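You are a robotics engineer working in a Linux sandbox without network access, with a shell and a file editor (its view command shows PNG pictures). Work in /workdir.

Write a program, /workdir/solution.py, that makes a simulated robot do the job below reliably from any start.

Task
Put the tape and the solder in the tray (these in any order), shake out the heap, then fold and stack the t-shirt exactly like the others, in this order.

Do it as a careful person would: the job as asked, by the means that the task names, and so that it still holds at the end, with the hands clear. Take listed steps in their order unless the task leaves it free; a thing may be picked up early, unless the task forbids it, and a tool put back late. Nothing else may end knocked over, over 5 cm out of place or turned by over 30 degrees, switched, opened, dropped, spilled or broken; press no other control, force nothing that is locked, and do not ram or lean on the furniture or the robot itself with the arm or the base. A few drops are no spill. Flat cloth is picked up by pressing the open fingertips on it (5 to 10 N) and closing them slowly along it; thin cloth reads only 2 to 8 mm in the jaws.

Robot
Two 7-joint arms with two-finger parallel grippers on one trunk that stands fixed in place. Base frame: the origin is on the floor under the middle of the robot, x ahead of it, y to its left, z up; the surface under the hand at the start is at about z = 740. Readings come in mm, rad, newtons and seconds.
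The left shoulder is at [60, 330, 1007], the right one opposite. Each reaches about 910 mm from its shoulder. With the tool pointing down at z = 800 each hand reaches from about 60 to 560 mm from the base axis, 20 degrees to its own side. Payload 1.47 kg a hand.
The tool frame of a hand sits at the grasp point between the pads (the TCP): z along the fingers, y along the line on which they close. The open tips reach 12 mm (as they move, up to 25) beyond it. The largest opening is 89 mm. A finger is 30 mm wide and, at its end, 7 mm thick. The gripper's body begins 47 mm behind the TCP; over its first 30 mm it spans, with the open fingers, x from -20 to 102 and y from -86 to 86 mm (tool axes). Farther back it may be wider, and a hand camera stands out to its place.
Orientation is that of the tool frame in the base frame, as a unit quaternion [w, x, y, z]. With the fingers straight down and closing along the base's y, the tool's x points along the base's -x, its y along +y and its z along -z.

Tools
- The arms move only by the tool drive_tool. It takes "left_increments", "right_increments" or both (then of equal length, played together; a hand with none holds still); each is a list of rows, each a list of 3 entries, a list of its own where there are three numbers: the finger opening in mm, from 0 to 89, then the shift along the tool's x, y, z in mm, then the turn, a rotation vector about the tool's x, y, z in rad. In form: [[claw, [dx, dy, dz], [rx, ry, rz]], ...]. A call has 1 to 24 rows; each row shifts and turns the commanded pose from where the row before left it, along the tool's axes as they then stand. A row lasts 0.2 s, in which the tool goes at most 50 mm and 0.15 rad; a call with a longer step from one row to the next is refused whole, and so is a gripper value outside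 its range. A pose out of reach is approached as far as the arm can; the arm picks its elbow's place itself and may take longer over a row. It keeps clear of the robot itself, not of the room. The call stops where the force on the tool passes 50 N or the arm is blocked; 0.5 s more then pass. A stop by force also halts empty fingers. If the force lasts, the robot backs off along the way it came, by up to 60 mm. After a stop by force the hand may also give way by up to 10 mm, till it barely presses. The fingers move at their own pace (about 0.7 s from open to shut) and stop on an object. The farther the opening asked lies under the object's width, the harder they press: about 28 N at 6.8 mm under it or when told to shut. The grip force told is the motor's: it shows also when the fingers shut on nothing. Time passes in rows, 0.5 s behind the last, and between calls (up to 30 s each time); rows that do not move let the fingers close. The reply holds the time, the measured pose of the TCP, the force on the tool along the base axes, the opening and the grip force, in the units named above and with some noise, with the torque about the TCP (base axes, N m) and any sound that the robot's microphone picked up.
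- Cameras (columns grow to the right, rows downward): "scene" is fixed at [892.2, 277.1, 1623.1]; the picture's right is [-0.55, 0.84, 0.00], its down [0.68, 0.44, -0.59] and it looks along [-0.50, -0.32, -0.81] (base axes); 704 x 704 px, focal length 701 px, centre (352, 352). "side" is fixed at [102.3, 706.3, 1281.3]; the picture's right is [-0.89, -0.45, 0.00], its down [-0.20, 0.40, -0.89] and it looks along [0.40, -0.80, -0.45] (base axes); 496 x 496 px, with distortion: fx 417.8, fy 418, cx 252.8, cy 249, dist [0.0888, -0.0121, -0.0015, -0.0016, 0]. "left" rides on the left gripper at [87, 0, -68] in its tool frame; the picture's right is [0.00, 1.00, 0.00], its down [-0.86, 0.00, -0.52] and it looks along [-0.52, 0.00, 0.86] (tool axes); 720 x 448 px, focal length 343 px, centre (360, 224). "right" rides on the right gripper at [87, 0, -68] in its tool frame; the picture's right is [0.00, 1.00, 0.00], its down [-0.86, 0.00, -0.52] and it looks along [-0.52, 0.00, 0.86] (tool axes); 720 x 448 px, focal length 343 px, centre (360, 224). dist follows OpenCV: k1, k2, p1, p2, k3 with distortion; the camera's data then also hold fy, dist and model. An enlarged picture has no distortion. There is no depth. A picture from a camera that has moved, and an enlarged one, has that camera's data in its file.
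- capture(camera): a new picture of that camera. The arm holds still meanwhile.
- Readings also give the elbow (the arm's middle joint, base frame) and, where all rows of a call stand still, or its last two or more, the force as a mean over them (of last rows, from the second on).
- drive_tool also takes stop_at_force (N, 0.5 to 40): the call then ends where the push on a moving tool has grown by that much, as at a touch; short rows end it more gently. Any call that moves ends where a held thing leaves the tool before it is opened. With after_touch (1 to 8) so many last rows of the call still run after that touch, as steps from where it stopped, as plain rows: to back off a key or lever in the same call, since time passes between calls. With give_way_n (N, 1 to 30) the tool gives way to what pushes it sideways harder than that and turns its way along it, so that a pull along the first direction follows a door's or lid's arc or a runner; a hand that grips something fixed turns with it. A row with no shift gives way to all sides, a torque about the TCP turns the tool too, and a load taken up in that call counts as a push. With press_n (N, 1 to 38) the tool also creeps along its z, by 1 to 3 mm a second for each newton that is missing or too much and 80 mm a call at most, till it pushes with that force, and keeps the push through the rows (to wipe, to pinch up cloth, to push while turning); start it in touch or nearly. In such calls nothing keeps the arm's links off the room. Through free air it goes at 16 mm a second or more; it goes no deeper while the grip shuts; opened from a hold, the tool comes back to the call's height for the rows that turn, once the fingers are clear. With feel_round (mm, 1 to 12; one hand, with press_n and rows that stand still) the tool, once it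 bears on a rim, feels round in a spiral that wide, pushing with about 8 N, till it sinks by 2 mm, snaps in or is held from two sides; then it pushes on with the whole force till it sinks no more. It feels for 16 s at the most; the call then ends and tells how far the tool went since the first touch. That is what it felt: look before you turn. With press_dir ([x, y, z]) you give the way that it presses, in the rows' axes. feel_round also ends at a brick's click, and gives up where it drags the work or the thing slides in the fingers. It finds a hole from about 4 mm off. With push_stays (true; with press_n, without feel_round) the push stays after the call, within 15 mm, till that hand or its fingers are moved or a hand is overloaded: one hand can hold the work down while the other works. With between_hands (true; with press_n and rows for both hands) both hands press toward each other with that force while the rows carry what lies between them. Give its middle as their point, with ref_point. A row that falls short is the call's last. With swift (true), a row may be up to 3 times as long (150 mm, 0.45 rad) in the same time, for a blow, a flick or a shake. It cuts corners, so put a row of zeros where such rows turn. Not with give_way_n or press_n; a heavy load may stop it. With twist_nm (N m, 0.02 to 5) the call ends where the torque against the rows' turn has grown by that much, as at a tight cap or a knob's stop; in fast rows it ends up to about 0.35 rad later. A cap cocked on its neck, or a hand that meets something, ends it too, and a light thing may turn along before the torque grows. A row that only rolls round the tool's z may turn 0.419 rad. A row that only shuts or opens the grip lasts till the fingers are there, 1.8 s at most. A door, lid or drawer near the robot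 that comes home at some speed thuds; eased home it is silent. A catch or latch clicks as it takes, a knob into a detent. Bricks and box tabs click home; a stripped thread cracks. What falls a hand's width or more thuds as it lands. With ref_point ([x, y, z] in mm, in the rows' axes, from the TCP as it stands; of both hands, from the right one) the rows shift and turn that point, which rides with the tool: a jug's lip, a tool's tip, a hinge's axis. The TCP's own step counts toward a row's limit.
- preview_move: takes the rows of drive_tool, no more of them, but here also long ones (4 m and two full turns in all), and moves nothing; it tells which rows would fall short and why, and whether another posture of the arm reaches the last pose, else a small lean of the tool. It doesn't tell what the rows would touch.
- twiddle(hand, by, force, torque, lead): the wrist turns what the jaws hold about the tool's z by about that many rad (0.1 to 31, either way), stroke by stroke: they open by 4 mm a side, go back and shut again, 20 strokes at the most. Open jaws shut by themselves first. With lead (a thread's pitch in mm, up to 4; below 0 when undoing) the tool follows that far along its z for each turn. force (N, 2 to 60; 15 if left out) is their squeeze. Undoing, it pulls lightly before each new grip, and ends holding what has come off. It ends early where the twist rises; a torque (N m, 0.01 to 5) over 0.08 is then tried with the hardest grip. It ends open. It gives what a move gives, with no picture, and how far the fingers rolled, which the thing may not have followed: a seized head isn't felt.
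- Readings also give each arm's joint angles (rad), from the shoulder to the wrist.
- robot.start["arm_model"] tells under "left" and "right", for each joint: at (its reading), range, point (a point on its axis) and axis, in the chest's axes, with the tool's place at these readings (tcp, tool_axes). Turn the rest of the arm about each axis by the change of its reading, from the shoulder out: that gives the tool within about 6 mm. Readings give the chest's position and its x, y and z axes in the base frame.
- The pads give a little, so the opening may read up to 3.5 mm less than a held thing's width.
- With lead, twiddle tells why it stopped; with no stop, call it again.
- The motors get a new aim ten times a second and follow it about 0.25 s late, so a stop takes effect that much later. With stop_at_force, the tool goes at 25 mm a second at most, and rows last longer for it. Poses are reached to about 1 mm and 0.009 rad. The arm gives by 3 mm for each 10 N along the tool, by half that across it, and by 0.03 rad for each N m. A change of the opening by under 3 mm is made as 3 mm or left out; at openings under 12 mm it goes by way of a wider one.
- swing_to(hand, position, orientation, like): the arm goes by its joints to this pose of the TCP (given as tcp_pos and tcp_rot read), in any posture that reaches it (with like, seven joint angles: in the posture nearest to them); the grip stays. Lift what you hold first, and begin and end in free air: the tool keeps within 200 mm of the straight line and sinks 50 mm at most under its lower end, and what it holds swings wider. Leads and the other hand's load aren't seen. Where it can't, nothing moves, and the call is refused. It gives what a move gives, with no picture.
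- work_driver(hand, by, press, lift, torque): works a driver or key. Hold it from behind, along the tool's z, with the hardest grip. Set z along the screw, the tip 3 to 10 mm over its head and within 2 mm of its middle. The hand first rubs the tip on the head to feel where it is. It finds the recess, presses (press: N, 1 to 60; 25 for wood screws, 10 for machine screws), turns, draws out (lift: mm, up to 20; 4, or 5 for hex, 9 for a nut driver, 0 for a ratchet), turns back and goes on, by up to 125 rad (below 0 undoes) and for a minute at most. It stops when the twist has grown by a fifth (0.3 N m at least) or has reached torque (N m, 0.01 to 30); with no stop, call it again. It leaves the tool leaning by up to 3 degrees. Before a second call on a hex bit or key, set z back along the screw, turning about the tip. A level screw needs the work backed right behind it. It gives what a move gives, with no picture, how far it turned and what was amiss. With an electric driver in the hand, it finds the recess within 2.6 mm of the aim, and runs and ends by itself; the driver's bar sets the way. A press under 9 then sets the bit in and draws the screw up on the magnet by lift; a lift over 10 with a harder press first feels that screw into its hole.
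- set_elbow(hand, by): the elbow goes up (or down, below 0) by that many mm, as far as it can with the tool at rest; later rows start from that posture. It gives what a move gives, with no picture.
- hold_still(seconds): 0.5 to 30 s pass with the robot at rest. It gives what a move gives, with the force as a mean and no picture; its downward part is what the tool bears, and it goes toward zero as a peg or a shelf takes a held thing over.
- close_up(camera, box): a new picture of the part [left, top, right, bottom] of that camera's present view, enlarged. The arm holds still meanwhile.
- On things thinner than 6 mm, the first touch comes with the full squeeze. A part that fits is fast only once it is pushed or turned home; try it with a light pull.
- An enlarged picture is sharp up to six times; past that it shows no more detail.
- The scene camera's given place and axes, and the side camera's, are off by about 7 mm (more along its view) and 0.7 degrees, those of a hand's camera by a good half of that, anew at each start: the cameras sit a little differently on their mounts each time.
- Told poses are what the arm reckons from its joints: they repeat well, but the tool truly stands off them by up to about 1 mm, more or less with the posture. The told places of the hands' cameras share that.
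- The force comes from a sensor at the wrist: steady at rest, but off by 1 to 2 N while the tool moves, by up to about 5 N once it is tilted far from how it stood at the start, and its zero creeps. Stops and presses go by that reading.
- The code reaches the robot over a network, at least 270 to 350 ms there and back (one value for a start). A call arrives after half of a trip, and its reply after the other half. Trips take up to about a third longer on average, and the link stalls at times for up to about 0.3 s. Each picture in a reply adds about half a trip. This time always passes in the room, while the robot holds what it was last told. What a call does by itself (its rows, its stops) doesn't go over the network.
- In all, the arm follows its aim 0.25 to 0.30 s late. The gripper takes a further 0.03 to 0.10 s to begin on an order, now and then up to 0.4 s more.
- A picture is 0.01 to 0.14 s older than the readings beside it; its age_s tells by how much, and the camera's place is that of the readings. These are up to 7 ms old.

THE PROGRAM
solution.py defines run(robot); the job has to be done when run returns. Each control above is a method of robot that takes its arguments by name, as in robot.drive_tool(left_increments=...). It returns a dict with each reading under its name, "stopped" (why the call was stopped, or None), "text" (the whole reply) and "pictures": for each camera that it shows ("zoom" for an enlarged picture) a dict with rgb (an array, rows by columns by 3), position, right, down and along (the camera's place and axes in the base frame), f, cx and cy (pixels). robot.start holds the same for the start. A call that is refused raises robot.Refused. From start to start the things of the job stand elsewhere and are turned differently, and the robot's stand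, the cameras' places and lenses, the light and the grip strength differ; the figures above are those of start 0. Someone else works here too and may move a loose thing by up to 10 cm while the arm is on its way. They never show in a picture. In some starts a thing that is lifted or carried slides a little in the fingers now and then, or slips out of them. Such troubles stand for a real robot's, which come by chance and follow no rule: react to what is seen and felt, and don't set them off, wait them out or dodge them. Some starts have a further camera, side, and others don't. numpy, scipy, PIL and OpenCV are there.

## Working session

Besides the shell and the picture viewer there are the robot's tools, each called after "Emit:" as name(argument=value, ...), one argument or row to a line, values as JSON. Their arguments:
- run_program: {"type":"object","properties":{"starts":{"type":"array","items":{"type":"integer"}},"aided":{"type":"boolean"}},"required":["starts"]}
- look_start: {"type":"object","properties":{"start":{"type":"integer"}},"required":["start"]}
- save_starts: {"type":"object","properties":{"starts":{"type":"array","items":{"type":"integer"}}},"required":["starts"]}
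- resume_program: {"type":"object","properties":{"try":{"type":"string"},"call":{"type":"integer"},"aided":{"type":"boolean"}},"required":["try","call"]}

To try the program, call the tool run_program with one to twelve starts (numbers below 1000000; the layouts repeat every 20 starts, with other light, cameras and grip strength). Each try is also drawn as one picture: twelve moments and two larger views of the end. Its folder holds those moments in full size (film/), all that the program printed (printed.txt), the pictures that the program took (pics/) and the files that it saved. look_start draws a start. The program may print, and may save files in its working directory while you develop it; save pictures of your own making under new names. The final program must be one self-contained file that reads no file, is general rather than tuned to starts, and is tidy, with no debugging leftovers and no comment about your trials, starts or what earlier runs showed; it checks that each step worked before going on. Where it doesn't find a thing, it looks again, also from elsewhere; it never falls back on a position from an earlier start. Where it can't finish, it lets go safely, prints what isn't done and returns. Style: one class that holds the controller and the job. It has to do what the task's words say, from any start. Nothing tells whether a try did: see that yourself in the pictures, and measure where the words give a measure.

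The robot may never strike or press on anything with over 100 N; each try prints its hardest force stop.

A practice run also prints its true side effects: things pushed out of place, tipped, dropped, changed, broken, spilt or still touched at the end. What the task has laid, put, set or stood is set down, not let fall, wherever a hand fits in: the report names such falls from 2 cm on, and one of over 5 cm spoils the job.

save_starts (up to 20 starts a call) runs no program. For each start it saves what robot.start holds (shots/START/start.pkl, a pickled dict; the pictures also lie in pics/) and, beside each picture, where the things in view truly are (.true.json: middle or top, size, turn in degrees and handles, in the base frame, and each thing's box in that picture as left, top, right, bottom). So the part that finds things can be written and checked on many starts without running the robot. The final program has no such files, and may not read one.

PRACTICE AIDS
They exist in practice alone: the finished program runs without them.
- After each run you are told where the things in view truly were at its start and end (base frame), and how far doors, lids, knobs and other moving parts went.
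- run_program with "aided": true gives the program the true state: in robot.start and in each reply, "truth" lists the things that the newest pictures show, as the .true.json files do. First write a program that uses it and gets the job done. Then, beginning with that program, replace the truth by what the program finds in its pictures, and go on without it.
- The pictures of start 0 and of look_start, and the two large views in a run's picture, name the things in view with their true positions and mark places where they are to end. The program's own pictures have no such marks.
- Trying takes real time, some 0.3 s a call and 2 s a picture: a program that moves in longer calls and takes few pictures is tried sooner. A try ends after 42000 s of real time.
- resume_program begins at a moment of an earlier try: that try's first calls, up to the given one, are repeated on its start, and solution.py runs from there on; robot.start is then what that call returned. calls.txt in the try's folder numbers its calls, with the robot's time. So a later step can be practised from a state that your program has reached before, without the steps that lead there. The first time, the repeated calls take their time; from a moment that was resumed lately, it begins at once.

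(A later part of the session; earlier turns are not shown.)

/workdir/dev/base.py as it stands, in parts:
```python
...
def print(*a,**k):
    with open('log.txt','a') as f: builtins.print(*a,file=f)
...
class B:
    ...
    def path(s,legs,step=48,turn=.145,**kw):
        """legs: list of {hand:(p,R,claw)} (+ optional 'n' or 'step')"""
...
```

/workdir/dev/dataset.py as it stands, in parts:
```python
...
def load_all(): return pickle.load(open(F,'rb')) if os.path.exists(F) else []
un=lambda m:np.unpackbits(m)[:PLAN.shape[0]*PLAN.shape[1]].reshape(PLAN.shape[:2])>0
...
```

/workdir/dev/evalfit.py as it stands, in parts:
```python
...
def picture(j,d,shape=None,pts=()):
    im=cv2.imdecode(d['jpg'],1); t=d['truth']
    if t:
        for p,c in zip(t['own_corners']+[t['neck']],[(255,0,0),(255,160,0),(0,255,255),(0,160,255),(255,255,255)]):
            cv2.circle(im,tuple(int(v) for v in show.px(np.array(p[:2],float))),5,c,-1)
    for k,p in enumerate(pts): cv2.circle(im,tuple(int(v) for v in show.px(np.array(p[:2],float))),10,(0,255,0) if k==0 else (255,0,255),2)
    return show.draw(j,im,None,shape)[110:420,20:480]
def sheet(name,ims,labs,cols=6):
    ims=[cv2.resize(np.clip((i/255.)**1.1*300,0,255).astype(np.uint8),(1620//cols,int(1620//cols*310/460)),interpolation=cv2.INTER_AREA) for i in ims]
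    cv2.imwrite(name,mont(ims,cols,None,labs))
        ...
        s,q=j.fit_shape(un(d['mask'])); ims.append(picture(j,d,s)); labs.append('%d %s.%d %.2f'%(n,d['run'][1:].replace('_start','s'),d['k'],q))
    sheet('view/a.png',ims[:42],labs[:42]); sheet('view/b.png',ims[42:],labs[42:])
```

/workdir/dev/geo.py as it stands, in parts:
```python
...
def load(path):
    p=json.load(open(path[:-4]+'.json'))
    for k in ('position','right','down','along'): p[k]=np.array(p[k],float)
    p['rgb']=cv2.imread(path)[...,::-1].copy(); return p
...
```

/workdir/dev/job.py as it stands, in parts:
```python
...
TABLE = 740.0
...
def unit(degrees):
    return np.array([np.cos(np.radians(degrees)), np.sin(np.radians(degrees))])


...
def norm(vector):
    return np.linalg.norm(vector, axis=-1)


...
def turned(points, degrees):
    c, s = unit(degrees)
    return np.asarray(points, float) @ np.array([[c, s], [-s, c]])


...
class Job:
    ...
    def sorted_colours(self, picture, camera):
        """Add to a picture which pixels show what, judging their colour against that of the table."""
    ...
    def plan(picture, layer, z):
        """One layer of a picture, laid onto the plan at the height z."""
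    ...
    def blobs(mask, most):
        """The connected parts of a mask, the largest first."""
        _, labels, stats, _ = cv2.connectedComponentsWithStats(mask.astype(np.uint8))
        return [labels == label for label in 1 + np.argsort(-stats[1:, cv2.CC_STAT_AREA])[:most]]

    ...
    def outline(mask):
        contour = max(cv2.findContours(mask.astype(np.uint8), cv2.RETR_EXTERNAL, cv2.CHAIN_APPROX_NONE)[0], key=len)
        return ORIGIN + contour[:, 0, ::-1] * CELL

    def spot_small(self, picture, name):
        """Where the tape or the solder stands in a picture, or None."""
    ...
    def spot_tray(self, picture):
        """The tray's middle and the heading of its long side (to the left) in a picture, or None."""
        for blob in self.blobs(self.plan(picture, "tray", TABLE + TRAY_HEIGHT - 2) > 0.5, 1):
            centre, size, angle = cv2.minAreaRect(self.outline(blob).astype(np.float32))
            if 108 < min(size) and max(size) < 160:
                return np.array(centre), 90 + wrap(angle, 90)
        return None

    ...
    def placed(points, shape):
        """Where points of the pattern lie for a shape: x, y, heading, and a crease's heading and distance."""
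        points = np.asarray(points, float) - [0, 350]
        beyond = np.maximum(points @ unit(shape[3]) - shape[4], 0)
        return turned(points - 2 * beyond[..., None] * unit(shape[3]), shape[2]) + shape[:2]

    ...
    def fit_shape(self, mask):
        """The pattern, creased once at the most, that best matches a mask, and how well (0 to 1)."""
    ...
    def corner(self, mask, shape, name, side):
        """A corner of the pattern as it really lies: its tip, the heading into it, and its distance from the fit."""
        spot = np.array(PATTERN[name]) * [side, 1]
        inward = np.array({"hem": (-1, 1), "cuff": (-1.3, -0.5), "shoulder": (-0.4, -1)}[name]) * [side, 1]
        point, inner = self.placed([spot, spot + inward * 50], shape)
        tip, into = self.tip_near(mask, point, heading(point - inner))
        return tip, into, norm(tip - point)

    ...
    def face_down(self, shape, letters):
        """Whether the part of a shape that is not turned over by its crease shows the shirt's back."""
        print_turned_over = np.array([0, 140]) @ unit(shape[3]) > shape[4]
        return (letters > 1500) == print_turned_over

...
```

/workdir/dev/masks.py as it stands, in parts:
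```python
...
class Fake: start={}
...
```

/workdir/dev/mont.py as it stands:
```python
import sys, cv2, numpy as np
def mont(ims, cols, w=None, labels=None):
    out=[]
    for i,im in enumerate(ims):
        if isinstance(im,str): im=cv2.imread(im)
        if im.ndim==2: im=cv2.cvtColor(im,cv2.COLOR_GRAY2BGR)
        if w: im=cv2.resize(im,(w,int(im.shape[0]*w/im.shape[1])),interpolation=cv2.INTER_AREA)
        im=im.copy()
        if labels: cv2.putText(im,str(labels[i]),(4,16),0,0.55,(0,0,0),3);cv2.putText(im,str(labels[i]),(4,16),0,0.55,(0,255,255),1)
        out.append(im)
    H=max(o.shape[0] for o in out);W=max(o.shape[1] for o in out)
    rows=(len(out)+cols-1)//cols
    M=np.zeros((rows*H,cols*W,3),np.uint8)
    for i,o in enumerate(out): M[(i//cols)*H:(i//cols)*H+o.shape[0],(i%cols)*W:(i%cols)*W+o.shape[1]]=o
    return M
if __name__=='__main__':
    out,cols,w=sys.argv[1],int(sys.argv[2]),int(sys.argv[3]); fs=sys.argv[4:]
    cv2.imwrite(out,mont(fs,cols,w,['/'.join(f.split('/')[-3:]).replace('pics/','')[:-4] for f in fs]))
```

View /workdir/view/o.png

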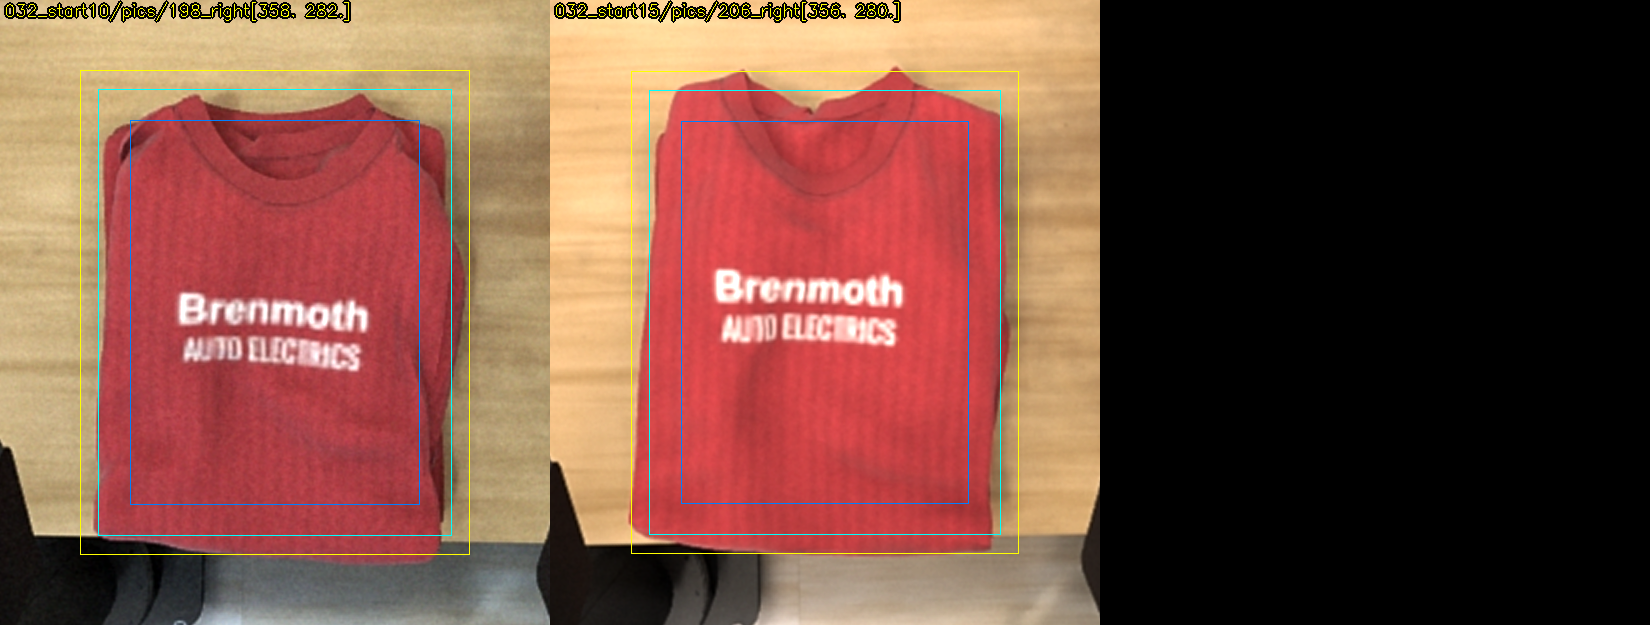

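```bash
cd /workdir; python3 dev/mont.py view/s.png 2 720 runs/032_start1/pics/031_right.png runs/032_start1/pics/034_right.png runs/032_start1/pics/052_right.png runs/032_start1/pics/055_right.png
```

```text
(no output)
```

View /workdir/view/s.png

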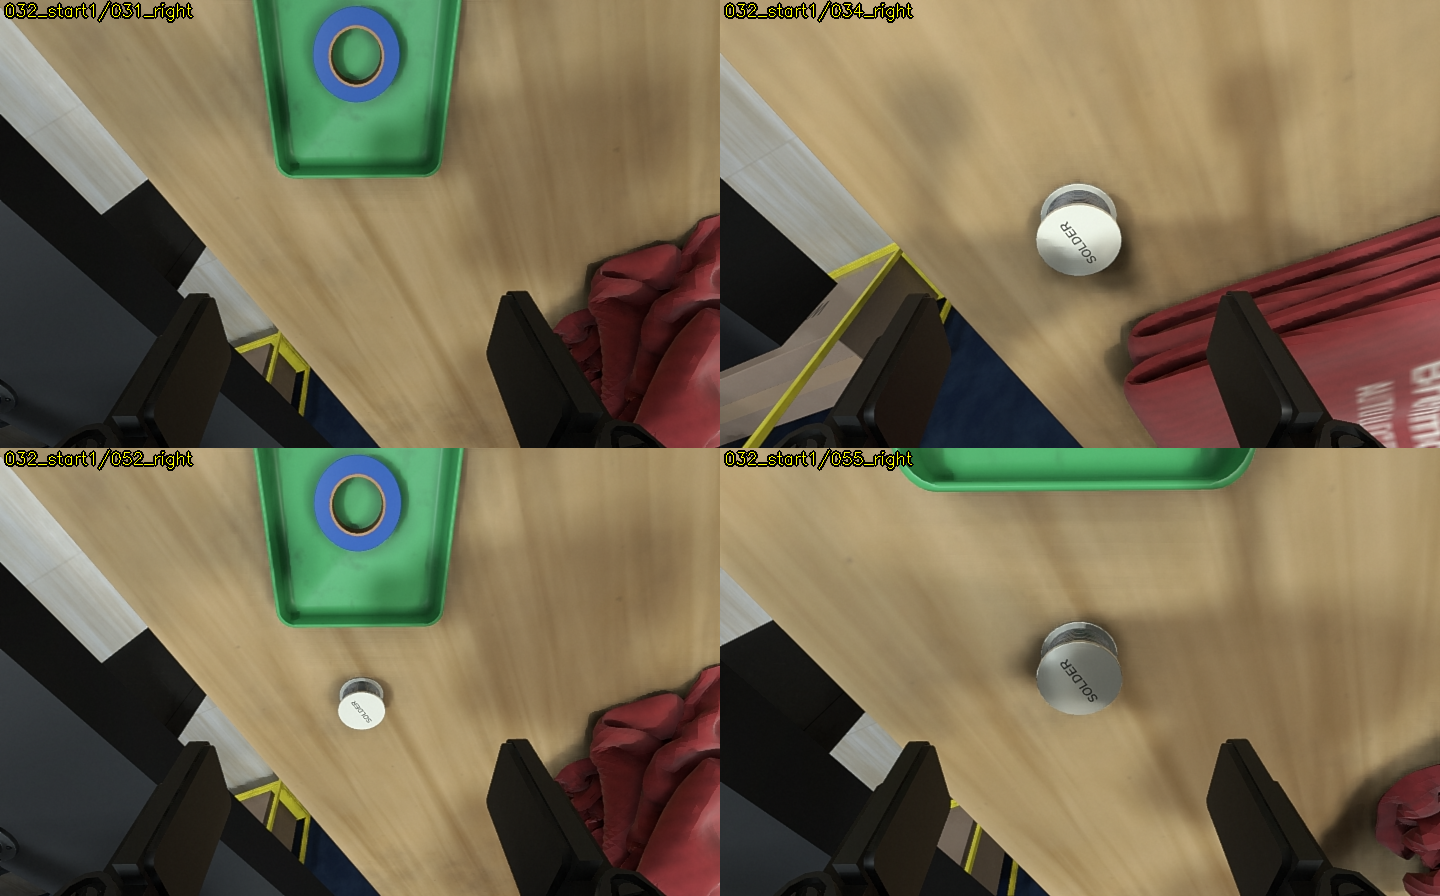

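```bash
cd /workdir; cat dev/show.py dev/masks.py | head -80; grep -n "stow/carry" runs/032_*/log.txt | grep stopped | cut -c1-40,130-230; cat > /tmp/a.py <<'E'
import sys; sys.path.insert(0,'/workdir/dev')
from show import *
j=Job(Fake())
p=j.sorted_colours(load('runs/032_start1/pics/031_right.png'),'right')
t=j.spot_tray(p); print(t, j.spot_small(p,'tape'))
blob=j.blobs(j.plan(p,'tray',TABLE+24)>.5,1)[0]; print(cv2.minAreaRect(j.outline(blob).astype(np.float32)))
print(turned(np.array([470,74])-t[0],-t[1]), turned(np.array([480,131])-t[0],-t[1]))
E
python3 /tmp/a.py; python3 -c "
import json;print([t for t in json.load(open('/workdir/shots/1/pics/000_scene.true.json'))['things'] if 'tray' in t['name'] or 'solder' in t['name']])" 2>&1 | head; ls shots/1 shots/1/pics
```

```text
import sys,glob,time
sys.path.insert(0,'/workdir/dev')
from geo import load
from mont import mont
import job as J
from job import *
class Fake:
    start={}
def rgbplan(j,pics,z=744):
    acc=0;W=0
    for p in pics:
        eye=np.array(p['position']); w=1/(1+(norm(PLAN-eye[:2])/(eye[2]-TABLE))**2)**8
        q=dict(p,ok=cv2.erode((p['cloth']|p['table']|p['tray']|p['letters']|p['tape']).astype(np.uint8),np.ones((1,1)))+1e-4)
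        w=w*j.plan(q,'ok',z)**3; acc=acc+j.plan(p,'rgb',z)*w[...,None]; W=W+w
    return (acc/(W[...,None]+1e-30)).astype(np.uint8)[...,::-1].copy()
def px(P): return np.round((np.asarray(P)-ORIGIN)/CELL).astype(np.int32)[...,::-1]
def draw(j,im,mask=None,shape=None,pts=()):
    im=im.copy()
    if mask is not None: im[mask&~ndimage.binary_erosion(mask)]=(255,255,255)
    if shape is not None:
        half=np.array(list(PATTERN.values()),float); ring=np.vstack([half,half[::-1]*[-1,1],half[:1]])
        d=np.vstack([np.linspace(a,b,30) for a,b in zip(ring,ring[1:])])
        cv2.polylines(im,[np.ascontiguousarray(px(j.placed(d,shape)))],True,(255,255,0),1)
    for p in pts: cv2.circle(im,tuple(int(v) for v in px(p[:2])),4,(0,255,0),1)
    return np.ascontiguousarray(im[::-1,::-1])
if __name__=='__main__':
    ims=[];labs=[]
    for d in sys.argv[2:]:
        j=Job(Fake()); j.pile=(np.array([530,-700.]),0,np.array([420,350.]))
        pics=[j.sorted_colours(load(sorted(glob.glob(f'{d}/pics/*_{c}.png'))[-1]),c) for c in HANDS]
        t=time.time(); m,L=j.shirt_mask(pics); s,q=j.fit_shape(m)
        print(d,np.round(s),round(q,3),L,m.sum()*4,round(time.time()-t,1))
        ims.append(draw(j,rgbplan(j,pics),m,s)[40:,:540]); labs.append(d.split('/')[-1]+' %.2f'%q)
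    cv2.imwrite(sys.argv[1],mont(ims,3,None,labs))
import sys,glob,pickle,os
sys.path.insert(0,'/workdir/dev')
from geo import load
from job import *
import job
class Fake: start={}
def surveys(d):
    j=Job(Fake())
    if os.path.exists(d+'/state.pkl'): j.__dict__.update(pickle.load(open(d+'/state.pkl','rb')))
    else: j.pile=(np.array([530,-700.]),0,np.array([420,350.]))
    out=[]
    for f in sorted(glob.glob(d+'/pics/*_left.png')):
        n=int(os.path.basename(f)[:3]); g=f'{d}/pics/{n+1:03d}_right.png'
        if n and os.path.exists(g):
            a,b=load(f),load(g)
            if a['position'][2]>1200 and b['position'][2]>1200: out.append([j.sorted_colours(a,'left'),j.sorted_colours(b,'right')])
    return j,out
runs/032_start1/log.txt:16:14 stow/carryas was a r[480,131,769] w52.7 F[0,0,1] q[0.6,0.8,0.3,1.5,-0.2,0.9,-0.2] 
runs/032_start1/log.txt:33:31 stow/carryas was a r[470,74,793] w38.8 F[0,0,0] q[0.7,0.6,0.1,1.8,-0.1,0.8,-0.3] 
runs/032_start10/log.txt:16:14 stow/carr as was a r[408,93,770] w52.0 F[0,0,0] q[0.7,0.5,0.2,1.9,-0.2,0.7,-0.2] 
runs/032_start10/log.txt:33:31 stow/carr as was a r[404,34,793] w39.3 F[1,0,-1] q[0.8,0.4,-0.0,2.1,0.0,0.7,-0.4] 
runs/032_start10/log.txt:35:33 stow/carr as was a r[359,-54,769] w39.3 F[1,0,-1] q[0.8,0.2,-0.0,2.5,0.0,0.5,-0.5] 
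runs/032_start10/log.txt:49:47 stow/carr as was a r[405,35,771] w39.3 F[1,0,0] q[0.7,0.4,0.1,2.1,-0.1,0.6,-0.4] 
runs/032_start12/log.txt:16:14 stow/carr as was a r[449,103,769] w54.1 F[0,0,0] q[0.7,0.6,0.2,1.8,-0.1,0.8,-0.9] 
runs/032_start12/log.txt:33:31 stow/carr as was a r[482,54,770] w38.7 F[0,0,0] q[0.7,0.6,0.0,1.8,0.0,0.7,-1.1] 
runs/032_start15/log.txt:33:31 stow/carr as was a r[420,97,771] w39.1 F[0,0,0] q[0.8,0.6,0.0,1.9,-0.0,0.7,-0.7] 
runs/032_start2/log.txt:16:14 stow/carryas was a r[470,109,770] w54.0 F[0,0,0] q[0.7,0.7,0.2,1.7,-0.1,0.8,-1.0] 
runs/032_start2/log.txt:33:31 stow/carryas was a r[506,58,793] w39.6 F[0,0,-1] q[0.7,0.6,-0.0,1.7,0.0,0.8,-1.2] 
runs/032_start2/log.txt:35:33 stow/carryas was a r[520,-40,769] w39.6 F[0,0,-1] q[0.6,0.5,-0.0,1.9,0.0,0.7,-1.3] 
runs/032_start2/log.txt:49:47 stow/carryas was a r[502,61,771] w39.1 F[0,0,0] q[0.6,0.7,0.1,1.7,-0.1,0.8,-1.1] 
runs/032_start4/log.txt:16:14 stow/carryas was a r[460,118,770] w53.7 F[0,0,1] q[0.7,0.7,0.2,1.7,-0.2,0.8,-0.8] 
runs/032_start6/log.txt:45:42 stow/carryas was a r[447,111,772] w39.6 F[0,0,0] q[0.5,0.7,0.4,1.7,-0.4,0.8,-0.9] 
runs/032_start7/log.txt:16:14 stow/carryas was a r[411,102,775] w52.0 F[0,0,1] q[0.7,0.6,0.2,1.9,-0.2,0.7,-0.4] 
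runs/032_start7/log.txt:33:31 stow/carryas was a r[418,46,772] w38.8 F[0,0,0] q[0.8,0.5,0.0,2.0,-0.0,0.6,-0.6] 
(array([469.48291016, 109.54634094]), 65.224853515625) [478.89474487 131.52632141]
((469.48291015625, 109.54634094238281), (109.93292999267578, 119.29190063476562), 65.224853515625)
[-32.05794153 -15.36548474] [23.88632363 -0.55875669]
[{'name': 'tray', 'top': [475.0, 119.0, 744.0], 'size': [120.0, 110.0], 'yaw': -115.0}, {'name': 'solder', 'centre': [386.0, -460.0, 752.0], 'size': [40.0, 40.0, 25.0], 'yaw': 97.0, 'tilt': 0, 'foot_top_z': [740.0, 765.0], 'box': [155, 472, 181, 499]}, {'name': 'tray', 'centre': [475.0, 119.0, 753.0], 'size': [130.0, 120.0, 26.0], 'yaw': -115.0, 'tilt': 0, 'foot_top_z': [740.0, 766.0], 'box': [402, 322, 477, 382]}]
shots/1:
pics
start.pkl

shots/1/pics:
000_left.json
000_left.png
000_left.true.json
000_right.json
000_right.png
000_right.true.json
000_scene.json
000_scene.png
000_scene.true.json
000_side.json
000_side.png
000_side.true.json
```

```bash
cd /workdir; cp dev/job.py dev/job_v4.py; sed -n 655,668p dev/job.py; cat > /tmp/a.py <<'E'
import sys; sys.path.insert(0,'/workdir/dev')
from dataset import *
j=Job(Fake()); D=load_all()
import time
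t=time.time()
for d in D:
    if 'fit' not in d:
        m=un(d['mask']); d['fit']=j.fit_shape(m)
print(time.time()-t)
pickle.dump(D,open(F,'wb'))
import collections
print(collections.Counter((d['last'],d['run'][:3]) for d in D))
E
python3 /tmp/a.py
```

```text
                norm(point - SHOULDER[hand][:2]) < 850 for hand, point in zip(HANDS, points)):
            self.pinch_pair(points, 44)
        else:
            self.pinch_pair(points[::-1], 44)
            self.change_hands(min(225, PATTERN[name][0] - 35))

    def shake(self, top, reach):
        """Lift the shirt by two corners and draw it taut; gives legs that shake it, and a maker of further legs."""
        twists = self.span()[3]
        self.go(*self.hoist(top, 90, reach), step=80, swift=True)
        radius = self.tauten(180) / 2 - 5

        def leg(x, z, step):
            return self.pair([x, MIDLINE, z], 90, radius, twists, step=step)
71.97469282150269
Counter({('shake_loose', '030'): 28, ('shake_loose', '032'): 27, ('', '032'): 19, ('drape', '032'): 19, ('lay_out', '030'): 16, ('draw_out', '030'): 16, ('drape', '031'): 12, ('', '013'): 11, ('shake_loose', '013'): 8, ('', '030'): 4, ('fold_side', '030'): 4, ('', '031'): 4, ('shake_loose', '031'): 4, ('fold_side', '032'): 4, ('', '012'): 4, ('lay_out', '031'): 3, ('set_down', '031'): 2, ('lay_out', '032'): 2, ('fold_hem', '032'): 2})
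```

```bash
cd /workdir; cat > dev/policy.py <<'E'
import sys; sys.path.insert(0,'/workdir/dev')
from evalfit import *
def sleeve_ends(self,mask,shape):
    half=np.array(list(PATTERN.values()),float); ring=np.vstack([half,half[::-1]*[-1,1]]).astype(np.float32)
    grid=np.array([(x,y) for x in range(-350,351,14) for y in range(0,673,14) if cv2.pointPolygonTest(ring,(x,y),False)>0],float)
    lying=self.placed(grid,shape)
    ends={}
    for side in (1,-1):
        tip,into,off=self.corner(mask,shape,'cuff',side)
        point=tip+unit(into)*18
        under=grid[norm(lying-point)<25]
        far=norm(under-np.array(PATTERN['cuff'])*[side,1]).max() if len(under) else 0
        ends[side]=(point,off,far)
    return ends
if __name__=='__main__':
    j=Job(Fake()); D=[d for d in load_all() if (d['last']=='shake_loose' or d['run']<'02') and un(d['mask']).sum()*4>90000]
    ims=[];labs=[]
    for n,d in enumerate(D):
        s,q=d['fit']; m=un(d['mask']); e=sleeve_ends(j,m,s); C=np.array(d['truth']['own_corners'])[:,:2] if d['truth'] else np.zeros((4,2))
        L=un(d['white']).sum()*4; fd=j.face_down(s,L)
        print(n,d['run'][1:].replace('_start','s'),d['k'],m.sum()*4//1000,'%.2f'%q,'L',L,fd,[(int(o),int(f),int(np.argmin(norm(C-p))),int(norm(C[2:]-p).min())) for p,o,f in e.values()],int(norm(e[1][0]-e[-1][0])))
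        ims.append(picture(j,d,s,[e[1][0],e[-1][0]])); labs.append('%d %.2f'%(n,q))
    sheet('view/a.png',ims[:42],labs[:42]); sheet('view/b.png',ims[42:],labs[42:])
E
python3 dev/policy.py
```

```text
0 30s2 3 122 0.65 L 484 True [(67, 507, 2, 186), (89, 125, 0, 404)] 552
1 30s2 5 180 0.90 L 5440 False [(24, 337, 2, 19), (13, 44, 3, 23)] 399
2 30s2 7 144 0.73 L 1356 True [(58, 270, 2, 28), (60, 719, 3, 17)] 435
3 30s2 9 224 0.95 L 5672 False [(68, 162, 2, 80), (21, 31, 3, 22)] 583
4 30s2 13 224 0.92 L 7332 False [(64, 94, 2, 67), (32, 88, 3, 59)] 597
5 30s2 24 199 0.89 L 0 True [(13, 31, 3, 15), (20, 18, 2, 20)] 680
6 30s2 34 161 0.83 L 0 True [(29, 674, 1, 123), (43, 688, 1, 123)] 0
7 30s2 36 181 0.88 L 0 True [(3, 44, 3, 21), (25, 62, 2, 15)] 390
8 30s2 38 178 0.87 L 0 True [(4, 35, 3, 19), (5, 44, 2, 13)] 410
9 30s2 40 183 0.90 L 0 True [(11, 47, 3, 23), (11, 47, 2, 14)] 378
10 30s2 42 167 0.83 L 0 True [(26, 66, 3, 20), (11, 44, 2, 12)] 391
11 30s2 44 158 0.78 L 0 False [(7, 44, 2, 1), (29, 719, 3, 21)] 407
12 30s2 46 180 0.88 L 0 True [(6, 47, 3, 19), (3, 35, 2, 5)] 397
13 30s2 48 189 0.91 L 0 True [(5, 44, 3, 20), (13, 44, 2, 4)] 410
14 30s2 50 190 0.93 L 0 True [(12, 47, 3, 22), (16, 369, 2, 7)] 390
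15 30s2 52 184 0.91 L 0 False [(15, 47, 2, 4), (5, 735, 3, 21)] 419
16 30s5 3 226 0.97 L 0 True [(9, 47, 3, 23), (69, 150, 2, 63)] 569
17 30s5 15 219 0.96 L 0 True [(10, 31, 3, 22), (18, 88, 2, 10)] 638
18 30s5 26 194 0.94 L 0 False [(40, 49, 2, 16), (69, 739, 1, 116)] 525
19 30s5 28 189 0.93 L 0 False [(8, 47, 2, 18), (69, 708, 1, 134)] 501
20 30s5 30 187 0.92 L 0 True [(66, 729, 1, 152), (5, 301, 2, 16)] 506
21 30s5 32 182 0.90 L 0 True [(20, 58, 3, 23), (24, 62, 2, 17)] 397
22 30s5 34 187 0.91 L 0 True [(48, 68, 3, 20), (16, 313, 2, 15)] 433
23 30s5 36 173 0.87 L 0 False [(48, 337, 2, 16), (48, 743, 3, 19)] 402
24 30s5 38 186 0.90 L 0 True [(9, 44, 3, 22), (23, 337, 2, 17)] 415
25 30s5 40 179 0.87 L 0 True [(55, 88, 3, 22), (4, 313, 2, 16)] 416
26 30s5 42 179 0.87 L 0 True [(42, 735, 3, 22), (9, 313, 2, 16)] 428
27 30s5 44 182 0.90 L 0 True [(53, 80, 3, 20), (6, 313, 2, 17)] 428
28 31s5 3 212 0.94 L 0 True [(16, 58, 3, 27), (20, 88, 2, 35)] 617
29 31s8 4 151 0.77 L 756 True [(68, 621, 1, 257), (16, 88, 2, 6)] 558
30 31s8 6 215 0.95 L 0 True [(12, 47, 3, 32), (27, 31, 2, 7)] 668
31 31s9 3 217 0.94 L 0 True [(22, 31, 3, 17), (38, 0, 2, 5)] 673
32 32s10 3 215 0.95 L 0 True [(6, 35, 3, 19), (22, 68, 2, 3)] 648
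33 32s12 3 198 0.90 L 0 False [(41, 74, 2, 39), (70, 0, 3, 22)] 658
34 32s15 3 104 0.56 L 24 True [(146, 238, 3, 15), (185, 324, 0, 365)] 458
35 32s15 5 207 0.94 L 6508 False [(41, 99, 2, 13), (2, 35, 3, 36)] 621
36 32s2 3 220 0.89 L 0 True [(15, 47, 3, 8), (87, 632, 2, 119)] 226
37 32s2 5 181 0.86 L 1484 False [(79, 439, 3, 138), (69, 752, 1, 285)] 417
38 32s2 7 202 0.90 L 4748 False [(69, 583, 1, 319), (50, 49, 1, 277)] 130
39 32s2 9 178 0.90 L 3628 False [(38, 688, 1, 314), (22, 58, 1, 314)] 0
40 32s2 11 162 0.84 L 3456 False [(56, 660, 1, 300), (57, 660, 1, 300)] 0
41 32s2 13 173 0.89 L 3772 False [(15, 688, 1, 296), (18, 688, 1, 296)] 0
42 32s2 15 195 0.91 L 3708 False [(69, 761, 1, 293), (65, 439, 2, 88)] 413
43 32s4 3 109 0.58 L 12 True [(129, 243, 2, 56), (181, 343, 0, 407)] 442
44 32s4 5 193 0.91 L 3268 False [(15, 47, 1, 205), (44, 688, 1, 205)] 0
45 32s4 7 188 0.90 L 3796 True [(33, 681, 3, 19), (6, 44, 2, 25)] 330
46 32s4 9 223 0.94 L 5584 False [(68, 169, 2, 91), (25, 55, 3, 38)] 560
47 32s4 11 145 0.78 L 0 True [(40, 674, 1, 258), (39, 674, 1, 258)] 0
48 32s4 13 202 0.92 L 0 False [(68, 684, 1, 293), (17, 31, 2, 23)] 393
49 32s4 16 204 0.92 L 7456 False [(10, 31, 2, 21), (20, 99, 3, 16)] 628
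50 32s6 3 216 0.92 L 4740 False [(12, 31, 2, 19), (68, 650, 2, 121)] 103
51 32s6 5 209 0.92 L 4088 False [(23, 44, 2, 16), (69, 667, 1, 193)] 306
52 32s6 8 202 0.92 L 0 False [(25, 64, 2, 18), (68, 691, 1, 173)] 367
53 32s6 11 187 0.90 L 0 True [(68, 674, 1, 222), (24, 49, 1, 221)] 16
54 32s6 13 195 0.93 L 0 True [(69, 674, 1, 249), (30, 49, 1, 247)] 13
55 32s6 15 182 0.93 L 0 True [(21, 688, 1, 246), (11, 688, 1, 246)] 0
56 32s7 3 195 0.88 L 0 False [(63, 0, 2, 30), (61, 0, 3, 17)] 671
57 32s7 12 201 0.94 L 5176 False [(18, 31, 2, 16), (66, 244, 3, 144)] 497
58 32s7 14 217 0.93 L 5612 False [(50, 85, 2, 74), (69, 181, 3, 123)] 524
59 13s0 3 133 0.71 L 0 False [(75, 646, 1, 275), (66, 632, 1, 275)] 0
60 13s0 5 236 0.95 L 0 True [(34, 74, 3, 44), (17, 31, 2, 12)] 647
61 13s0 7 226 0.95 L 0 True [(5, 44, 3, 19), (8, 31, 2, 11)] 663
62 13s0 8 241 0.89 L 4984 False [(68, 237, 2, 90), (35, 49, 3, 17)] 488
63 13s4 3 122 0.65 L 496 False [(92, 125, 0, 469), (46, 465, 2, 117)] 563
64 13s4 5 195 0.92 L 5996 False [(69, 300, 2, 134), (12, 49, 3, 28)] 447
65 13s4 6 261 0.93 L 320 True [(59, 93, 3, 18), (68, 204, 2, 94)] 460
66 13s4 8 222 0.94 L 5788 False [(66, 169, 2, 70), (18, 55, 3, 52)] 555
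67 13s6 3 210 0.92 L 0 True [(12, 31, 3, 22), (17, 49, 2, 16)] 662
68 13s6 4 222 0.89 L 3908 True [(129, 612, 3, 203), (105, 145, 2, 112)] 494
69 13s6 5 251 0.86 L 3556 False [(69, 268, 2, 113), (42, 0, 3, 13)] 472
70 13s6 6 260 0.88 L 3900 False [(68, 250, 2, 101), (42, 0, 3, 19)] 511
71 13s7 3 154 0.79 L 0 True [(73, 552, 0, 168), (10, 88, 2, 34)] 600
72 13s7 4 255 0.94 L 0 True [(104, 150, 3, 71), (33, 80, 2, 19)] 535
73 13s7 5 288 0.95 L 0 True [(59, 100, 3, 38), (115, 300, 2, 127)] 397
```

View /workdir/view/a.png

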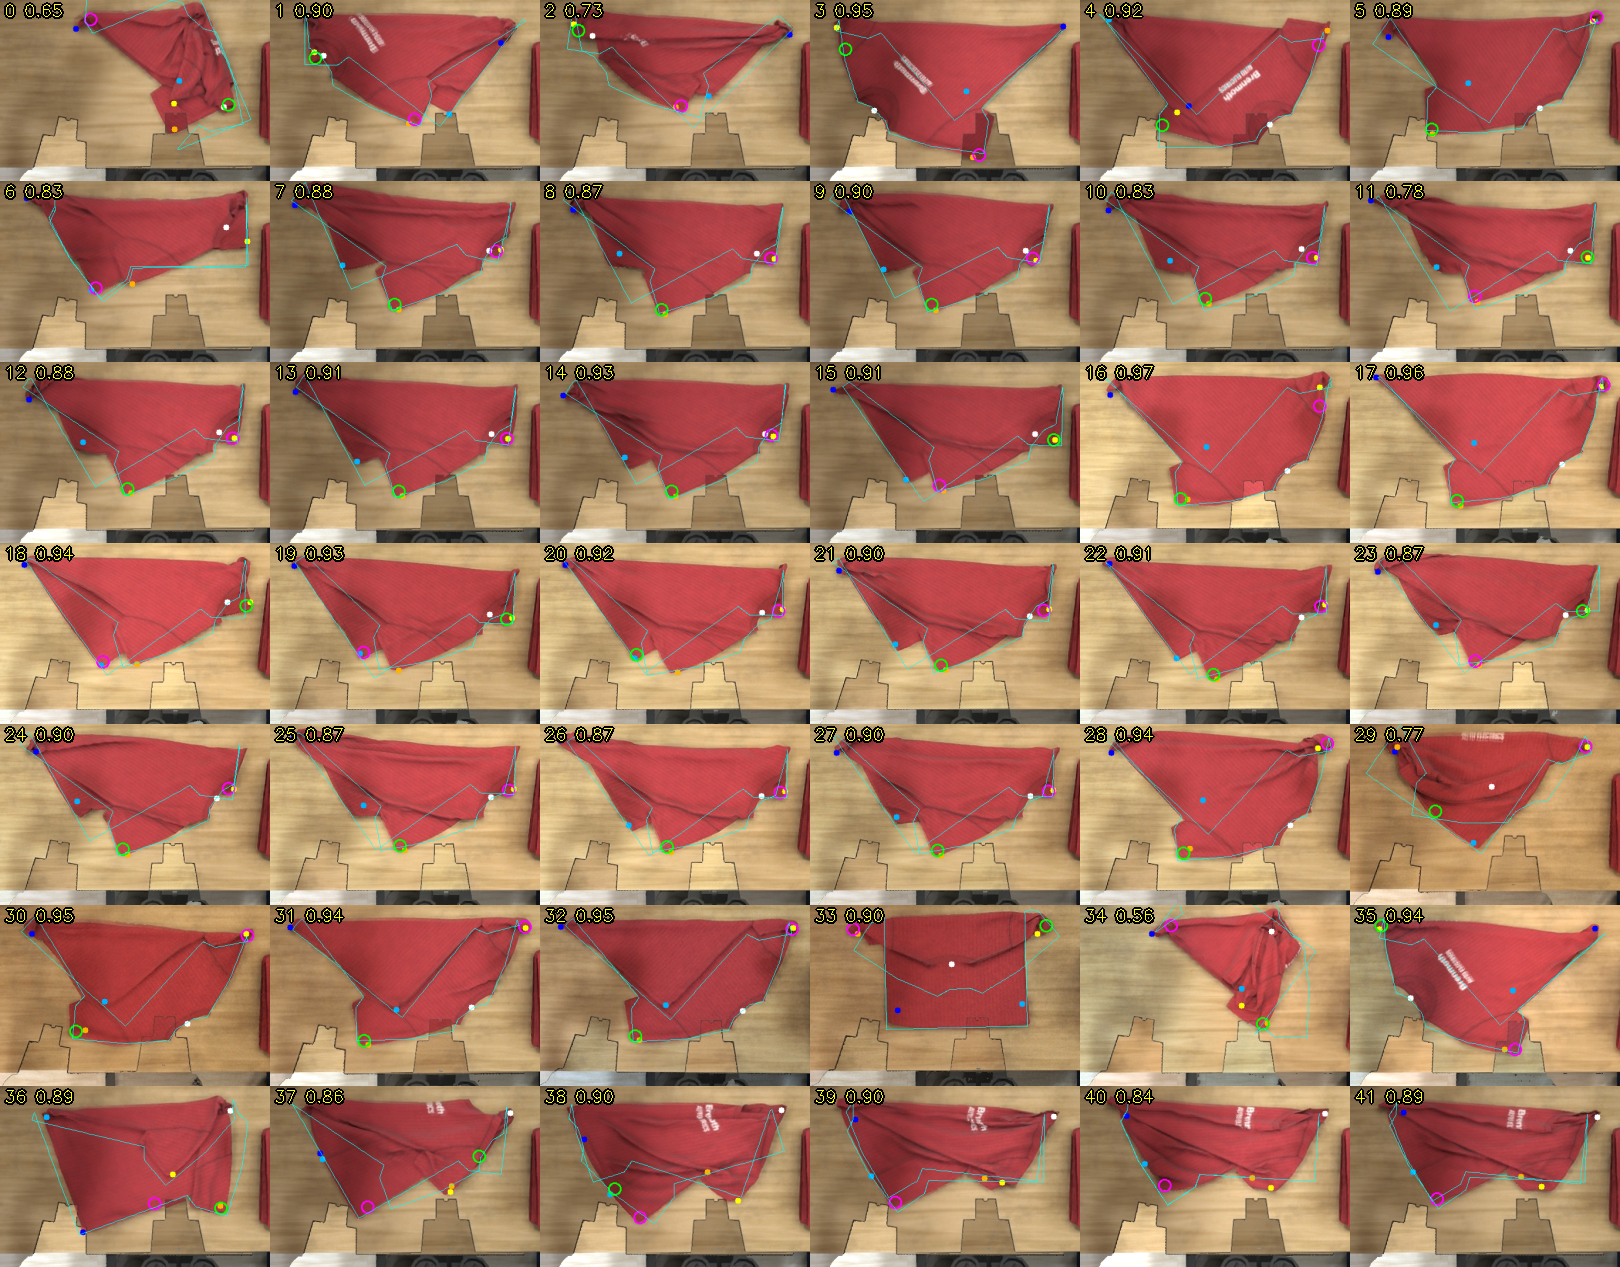

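```bash
cd /workdir; grep -n -B14 -A8 "at its end" runs/032_start4/log.txt | cut -c1-330 | head -50; grep -c "change_hands/let" runs/03*/log.txt; grep -h "^##" runs/03[012]*/log.txt | sort | uniq -c | cut -c1-200
```

```text
243-181 tauten/tauten 22 r3659(+27) c487.9 stopped in row 10 (left hand): the force on the tool changed by as much as was a l[476,245,1225] w7.3 F[0,-3,-1] q[1.9,0.2,-1.9,1.3,0.2,1.9,-0.2] | r[479,-468,1230] w6.5 F[0,2,-1] q[0.5,0.1,-0.9,1.2,0.1,1.9,-0.1] 
244-   taut 713.3200894409184
245-182 shake_out/shake_loose 20 r3712(+53) c493.7  l[761,239,780] w6.8 F[1,-2,0] q[0.6,1.2,-0.8,1.1,0.8,1.1,-0.4] | r[760,-462,783] w6.5 F[1,1,1] q[0.2,1.1,-0.6,1.1,0.6,1.0,-0.3] 
246-183 shake_loose/let_go 4 r3729(+17) c495.4  l[756,241,884] w40.0 F[0,-1,0] q[0.6,1.0,-0.9,1.1,0.8,1.3,-0.3] | r[754,-460,884] w39.7 F[0,0,0] q[0.2,0.9,-0.7,1.1,0.6,1.2,-0.3] 
247-184 survey/survey 7 r3731(+3) c497.8  l[440,151,1287] w0.0 F[0,-1,-2] q[2.4,0.8,-2.5,1.8,0.6,1.3,-0.2] | r[442,-211,1287] w0.0 F[1,0,-2] q[0.9,-0.6,-0.2,1.9,-0.5,1.3,0.6] 
248-185 survey/swing 0 r3735(+4) c502.6  l[440,150,1290] w0.0 F[-1,-3,-1] q[0.5,-0.5,0.0,1.9,-0.2,1.2,0.4] 
249-186 survey/survey 0 r3736(+1) c503.9  l[441,150,1290] w0.0 F[-1,-3,-1] q[0.5,-0.5,0.0,1.9,-0.2,1.2,0.4] | r[441,-211,1290] w0.0 F[0,0,0] q[0.9,-0.6,-0.2,1.9,-0.5,1.3,0.6] 
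250-187 capture {'camera': 'left'} +1
251-     {'top_z': 777.0, 'own_corners': [[498, -25, 742], [774, 263, 742], [377, 4, 741], [811, -477, 753]], 'lies_open': 0.58, 'neck': [529, -340, 742]}
252-188 capture {'camera': 'right'} +1
253-   mask 16 area 204172 letters 7456.0
254-   fit [741, -124, 134, 227, 77] 0.923
255-   pinch {'left': ([397, 12], 39, [42, 0]), 'right': ([795, -474], 39, [39, 20])} (44,)
256-189 pinch/pinch 13 r3767(+30) c510.4  l[398,11,767] w3.5 F[2,-2,6] q[0.5,0.3,0.3,2.3,-0.2,0.5,1.6] | r[796,-473,773] w2.4 F[-1,1,7] q[2.5,-1.3,-2.3,0.9,-0.6,1.0,-0.8] 
257:190 take_pair/change_hands 23 r3825(+58) c515.8  l[318,153,982] w3.5 F[0,0,-1] q[0.3,-0.6,0.3,2.5,0.1,1.2,1.9] | r[687,102,1028] w2.4 F[0,0,-1] q[3.1,-1.2,-1.6,1.1,-1.5,1.2,-0.3] ['right hand out of reach, approached as far as the arm can: row 18 (row 18: joint 1 at its end (1 is at the shoulder); short by 51.0 mm and 0.087 
258-## shaking out: the left hand fell short
259-191 shake_out/set_down 15 r3875(+50) c520.7  l[499,-40,774] w3.5 F[-1,-1,15] q[0.7,0.6,0.0,1.8,-0.0,0.7,0.0] | r[865,-86,808] w1.9 F[-1,0,0] q[2.9,-1.6,-1.9,1.0,-2.0,0.5,0.8] 
260-192 set_down/let_go 4 r3898(+23) c522.9  l[496,-34,866] w40.8 F[0,-1,-1] q[0.7,0.4,0.0,1.8,-0.0,0.9,0.0] | r[828,-98,892] w39.7 F[0,0,0] q[2.7,-1.4,-1.8,1.3,-2.0,0.7,0.9] 
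261-## capped
262-193 capture {'camera': 'scene'} +2
263-     {'top_z': 800.0, 'own_corners': [[593, 2, 742], [302, 240, 742], [486, -21, 770], [905, -79, 755]], 'lies_open': 0.46, 'neck': [590, -158, 742]}
264-end 10:33:04
runs/030_start0/log.txt:0
runs/030_start2/log.txt:2
runs/030_start5/log.txt:0
runs/030_start9/log.txt:0
runs/031_start0/log.txt:0
runs/031_start4/log.txt:0
runs/031_start5/log.txt:0
runs/031_start7/log.txt:0
runs/031_start8/log.txt:0
runs/031_start9/log.txt:0
runs/032_start1/log.txt:0
runs/032_start10/log.txt:0
runs/032_start12/log.txt:1
runs/032_start15/log.txt:1
runs/032_start2/log.txt:1
runs/032_start4/log.txt:0
runs/032_start6/log.txt:0
runs/032_start7/log.txt:1
      3 ## Not done: stopped in row 3 (left hand): the force on the tool passed its limit at 50 N (the readings are from after the stop); the commanded pose is now the measured one
      2 ## Not done: the left hand fell short
      2 ## Not done: the shirt is not folded and stacked
      1 ## Not done: the solder is not in the tray
      5 ## capped
      1 ## overhang [-5.96996627  2.19392217 20.65614609  9.357982  ]
      1 ## overhang [15.77393685 15.45401754 13.93431228  6.23920475]
     13 ## shaking out: the left hand cannot reach the cloth
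      1 ## shaking out: the left hand fell short
      1 ## shaking out: the left hand holds no cloth
      2 ## shaking out: the right hand holds no cloth
      2 ## shirt: the left hand fell short
      5 ## shirt: the shirt would not lie flat
      5 ## solder: it is no longer there
      1 ## solder: stopped in row 6 (right hand): the held thing left the tool; the commanded pose is now the measured one
      1 ## solder: stopped in row 8 (right hand): the held thing left the tool; the commanded pose is now the measured one
      2 ## solder: the grip is empty
      1 ## tape: stopped in row 4 (right hand): the held thing left the tool; the commanded pose is now the measured one
      1 ## tray: stopped in row 19 (left hand): the arm was blocked; the commanded pose is now the measured one
     17 ## tray: the fingers met something
```

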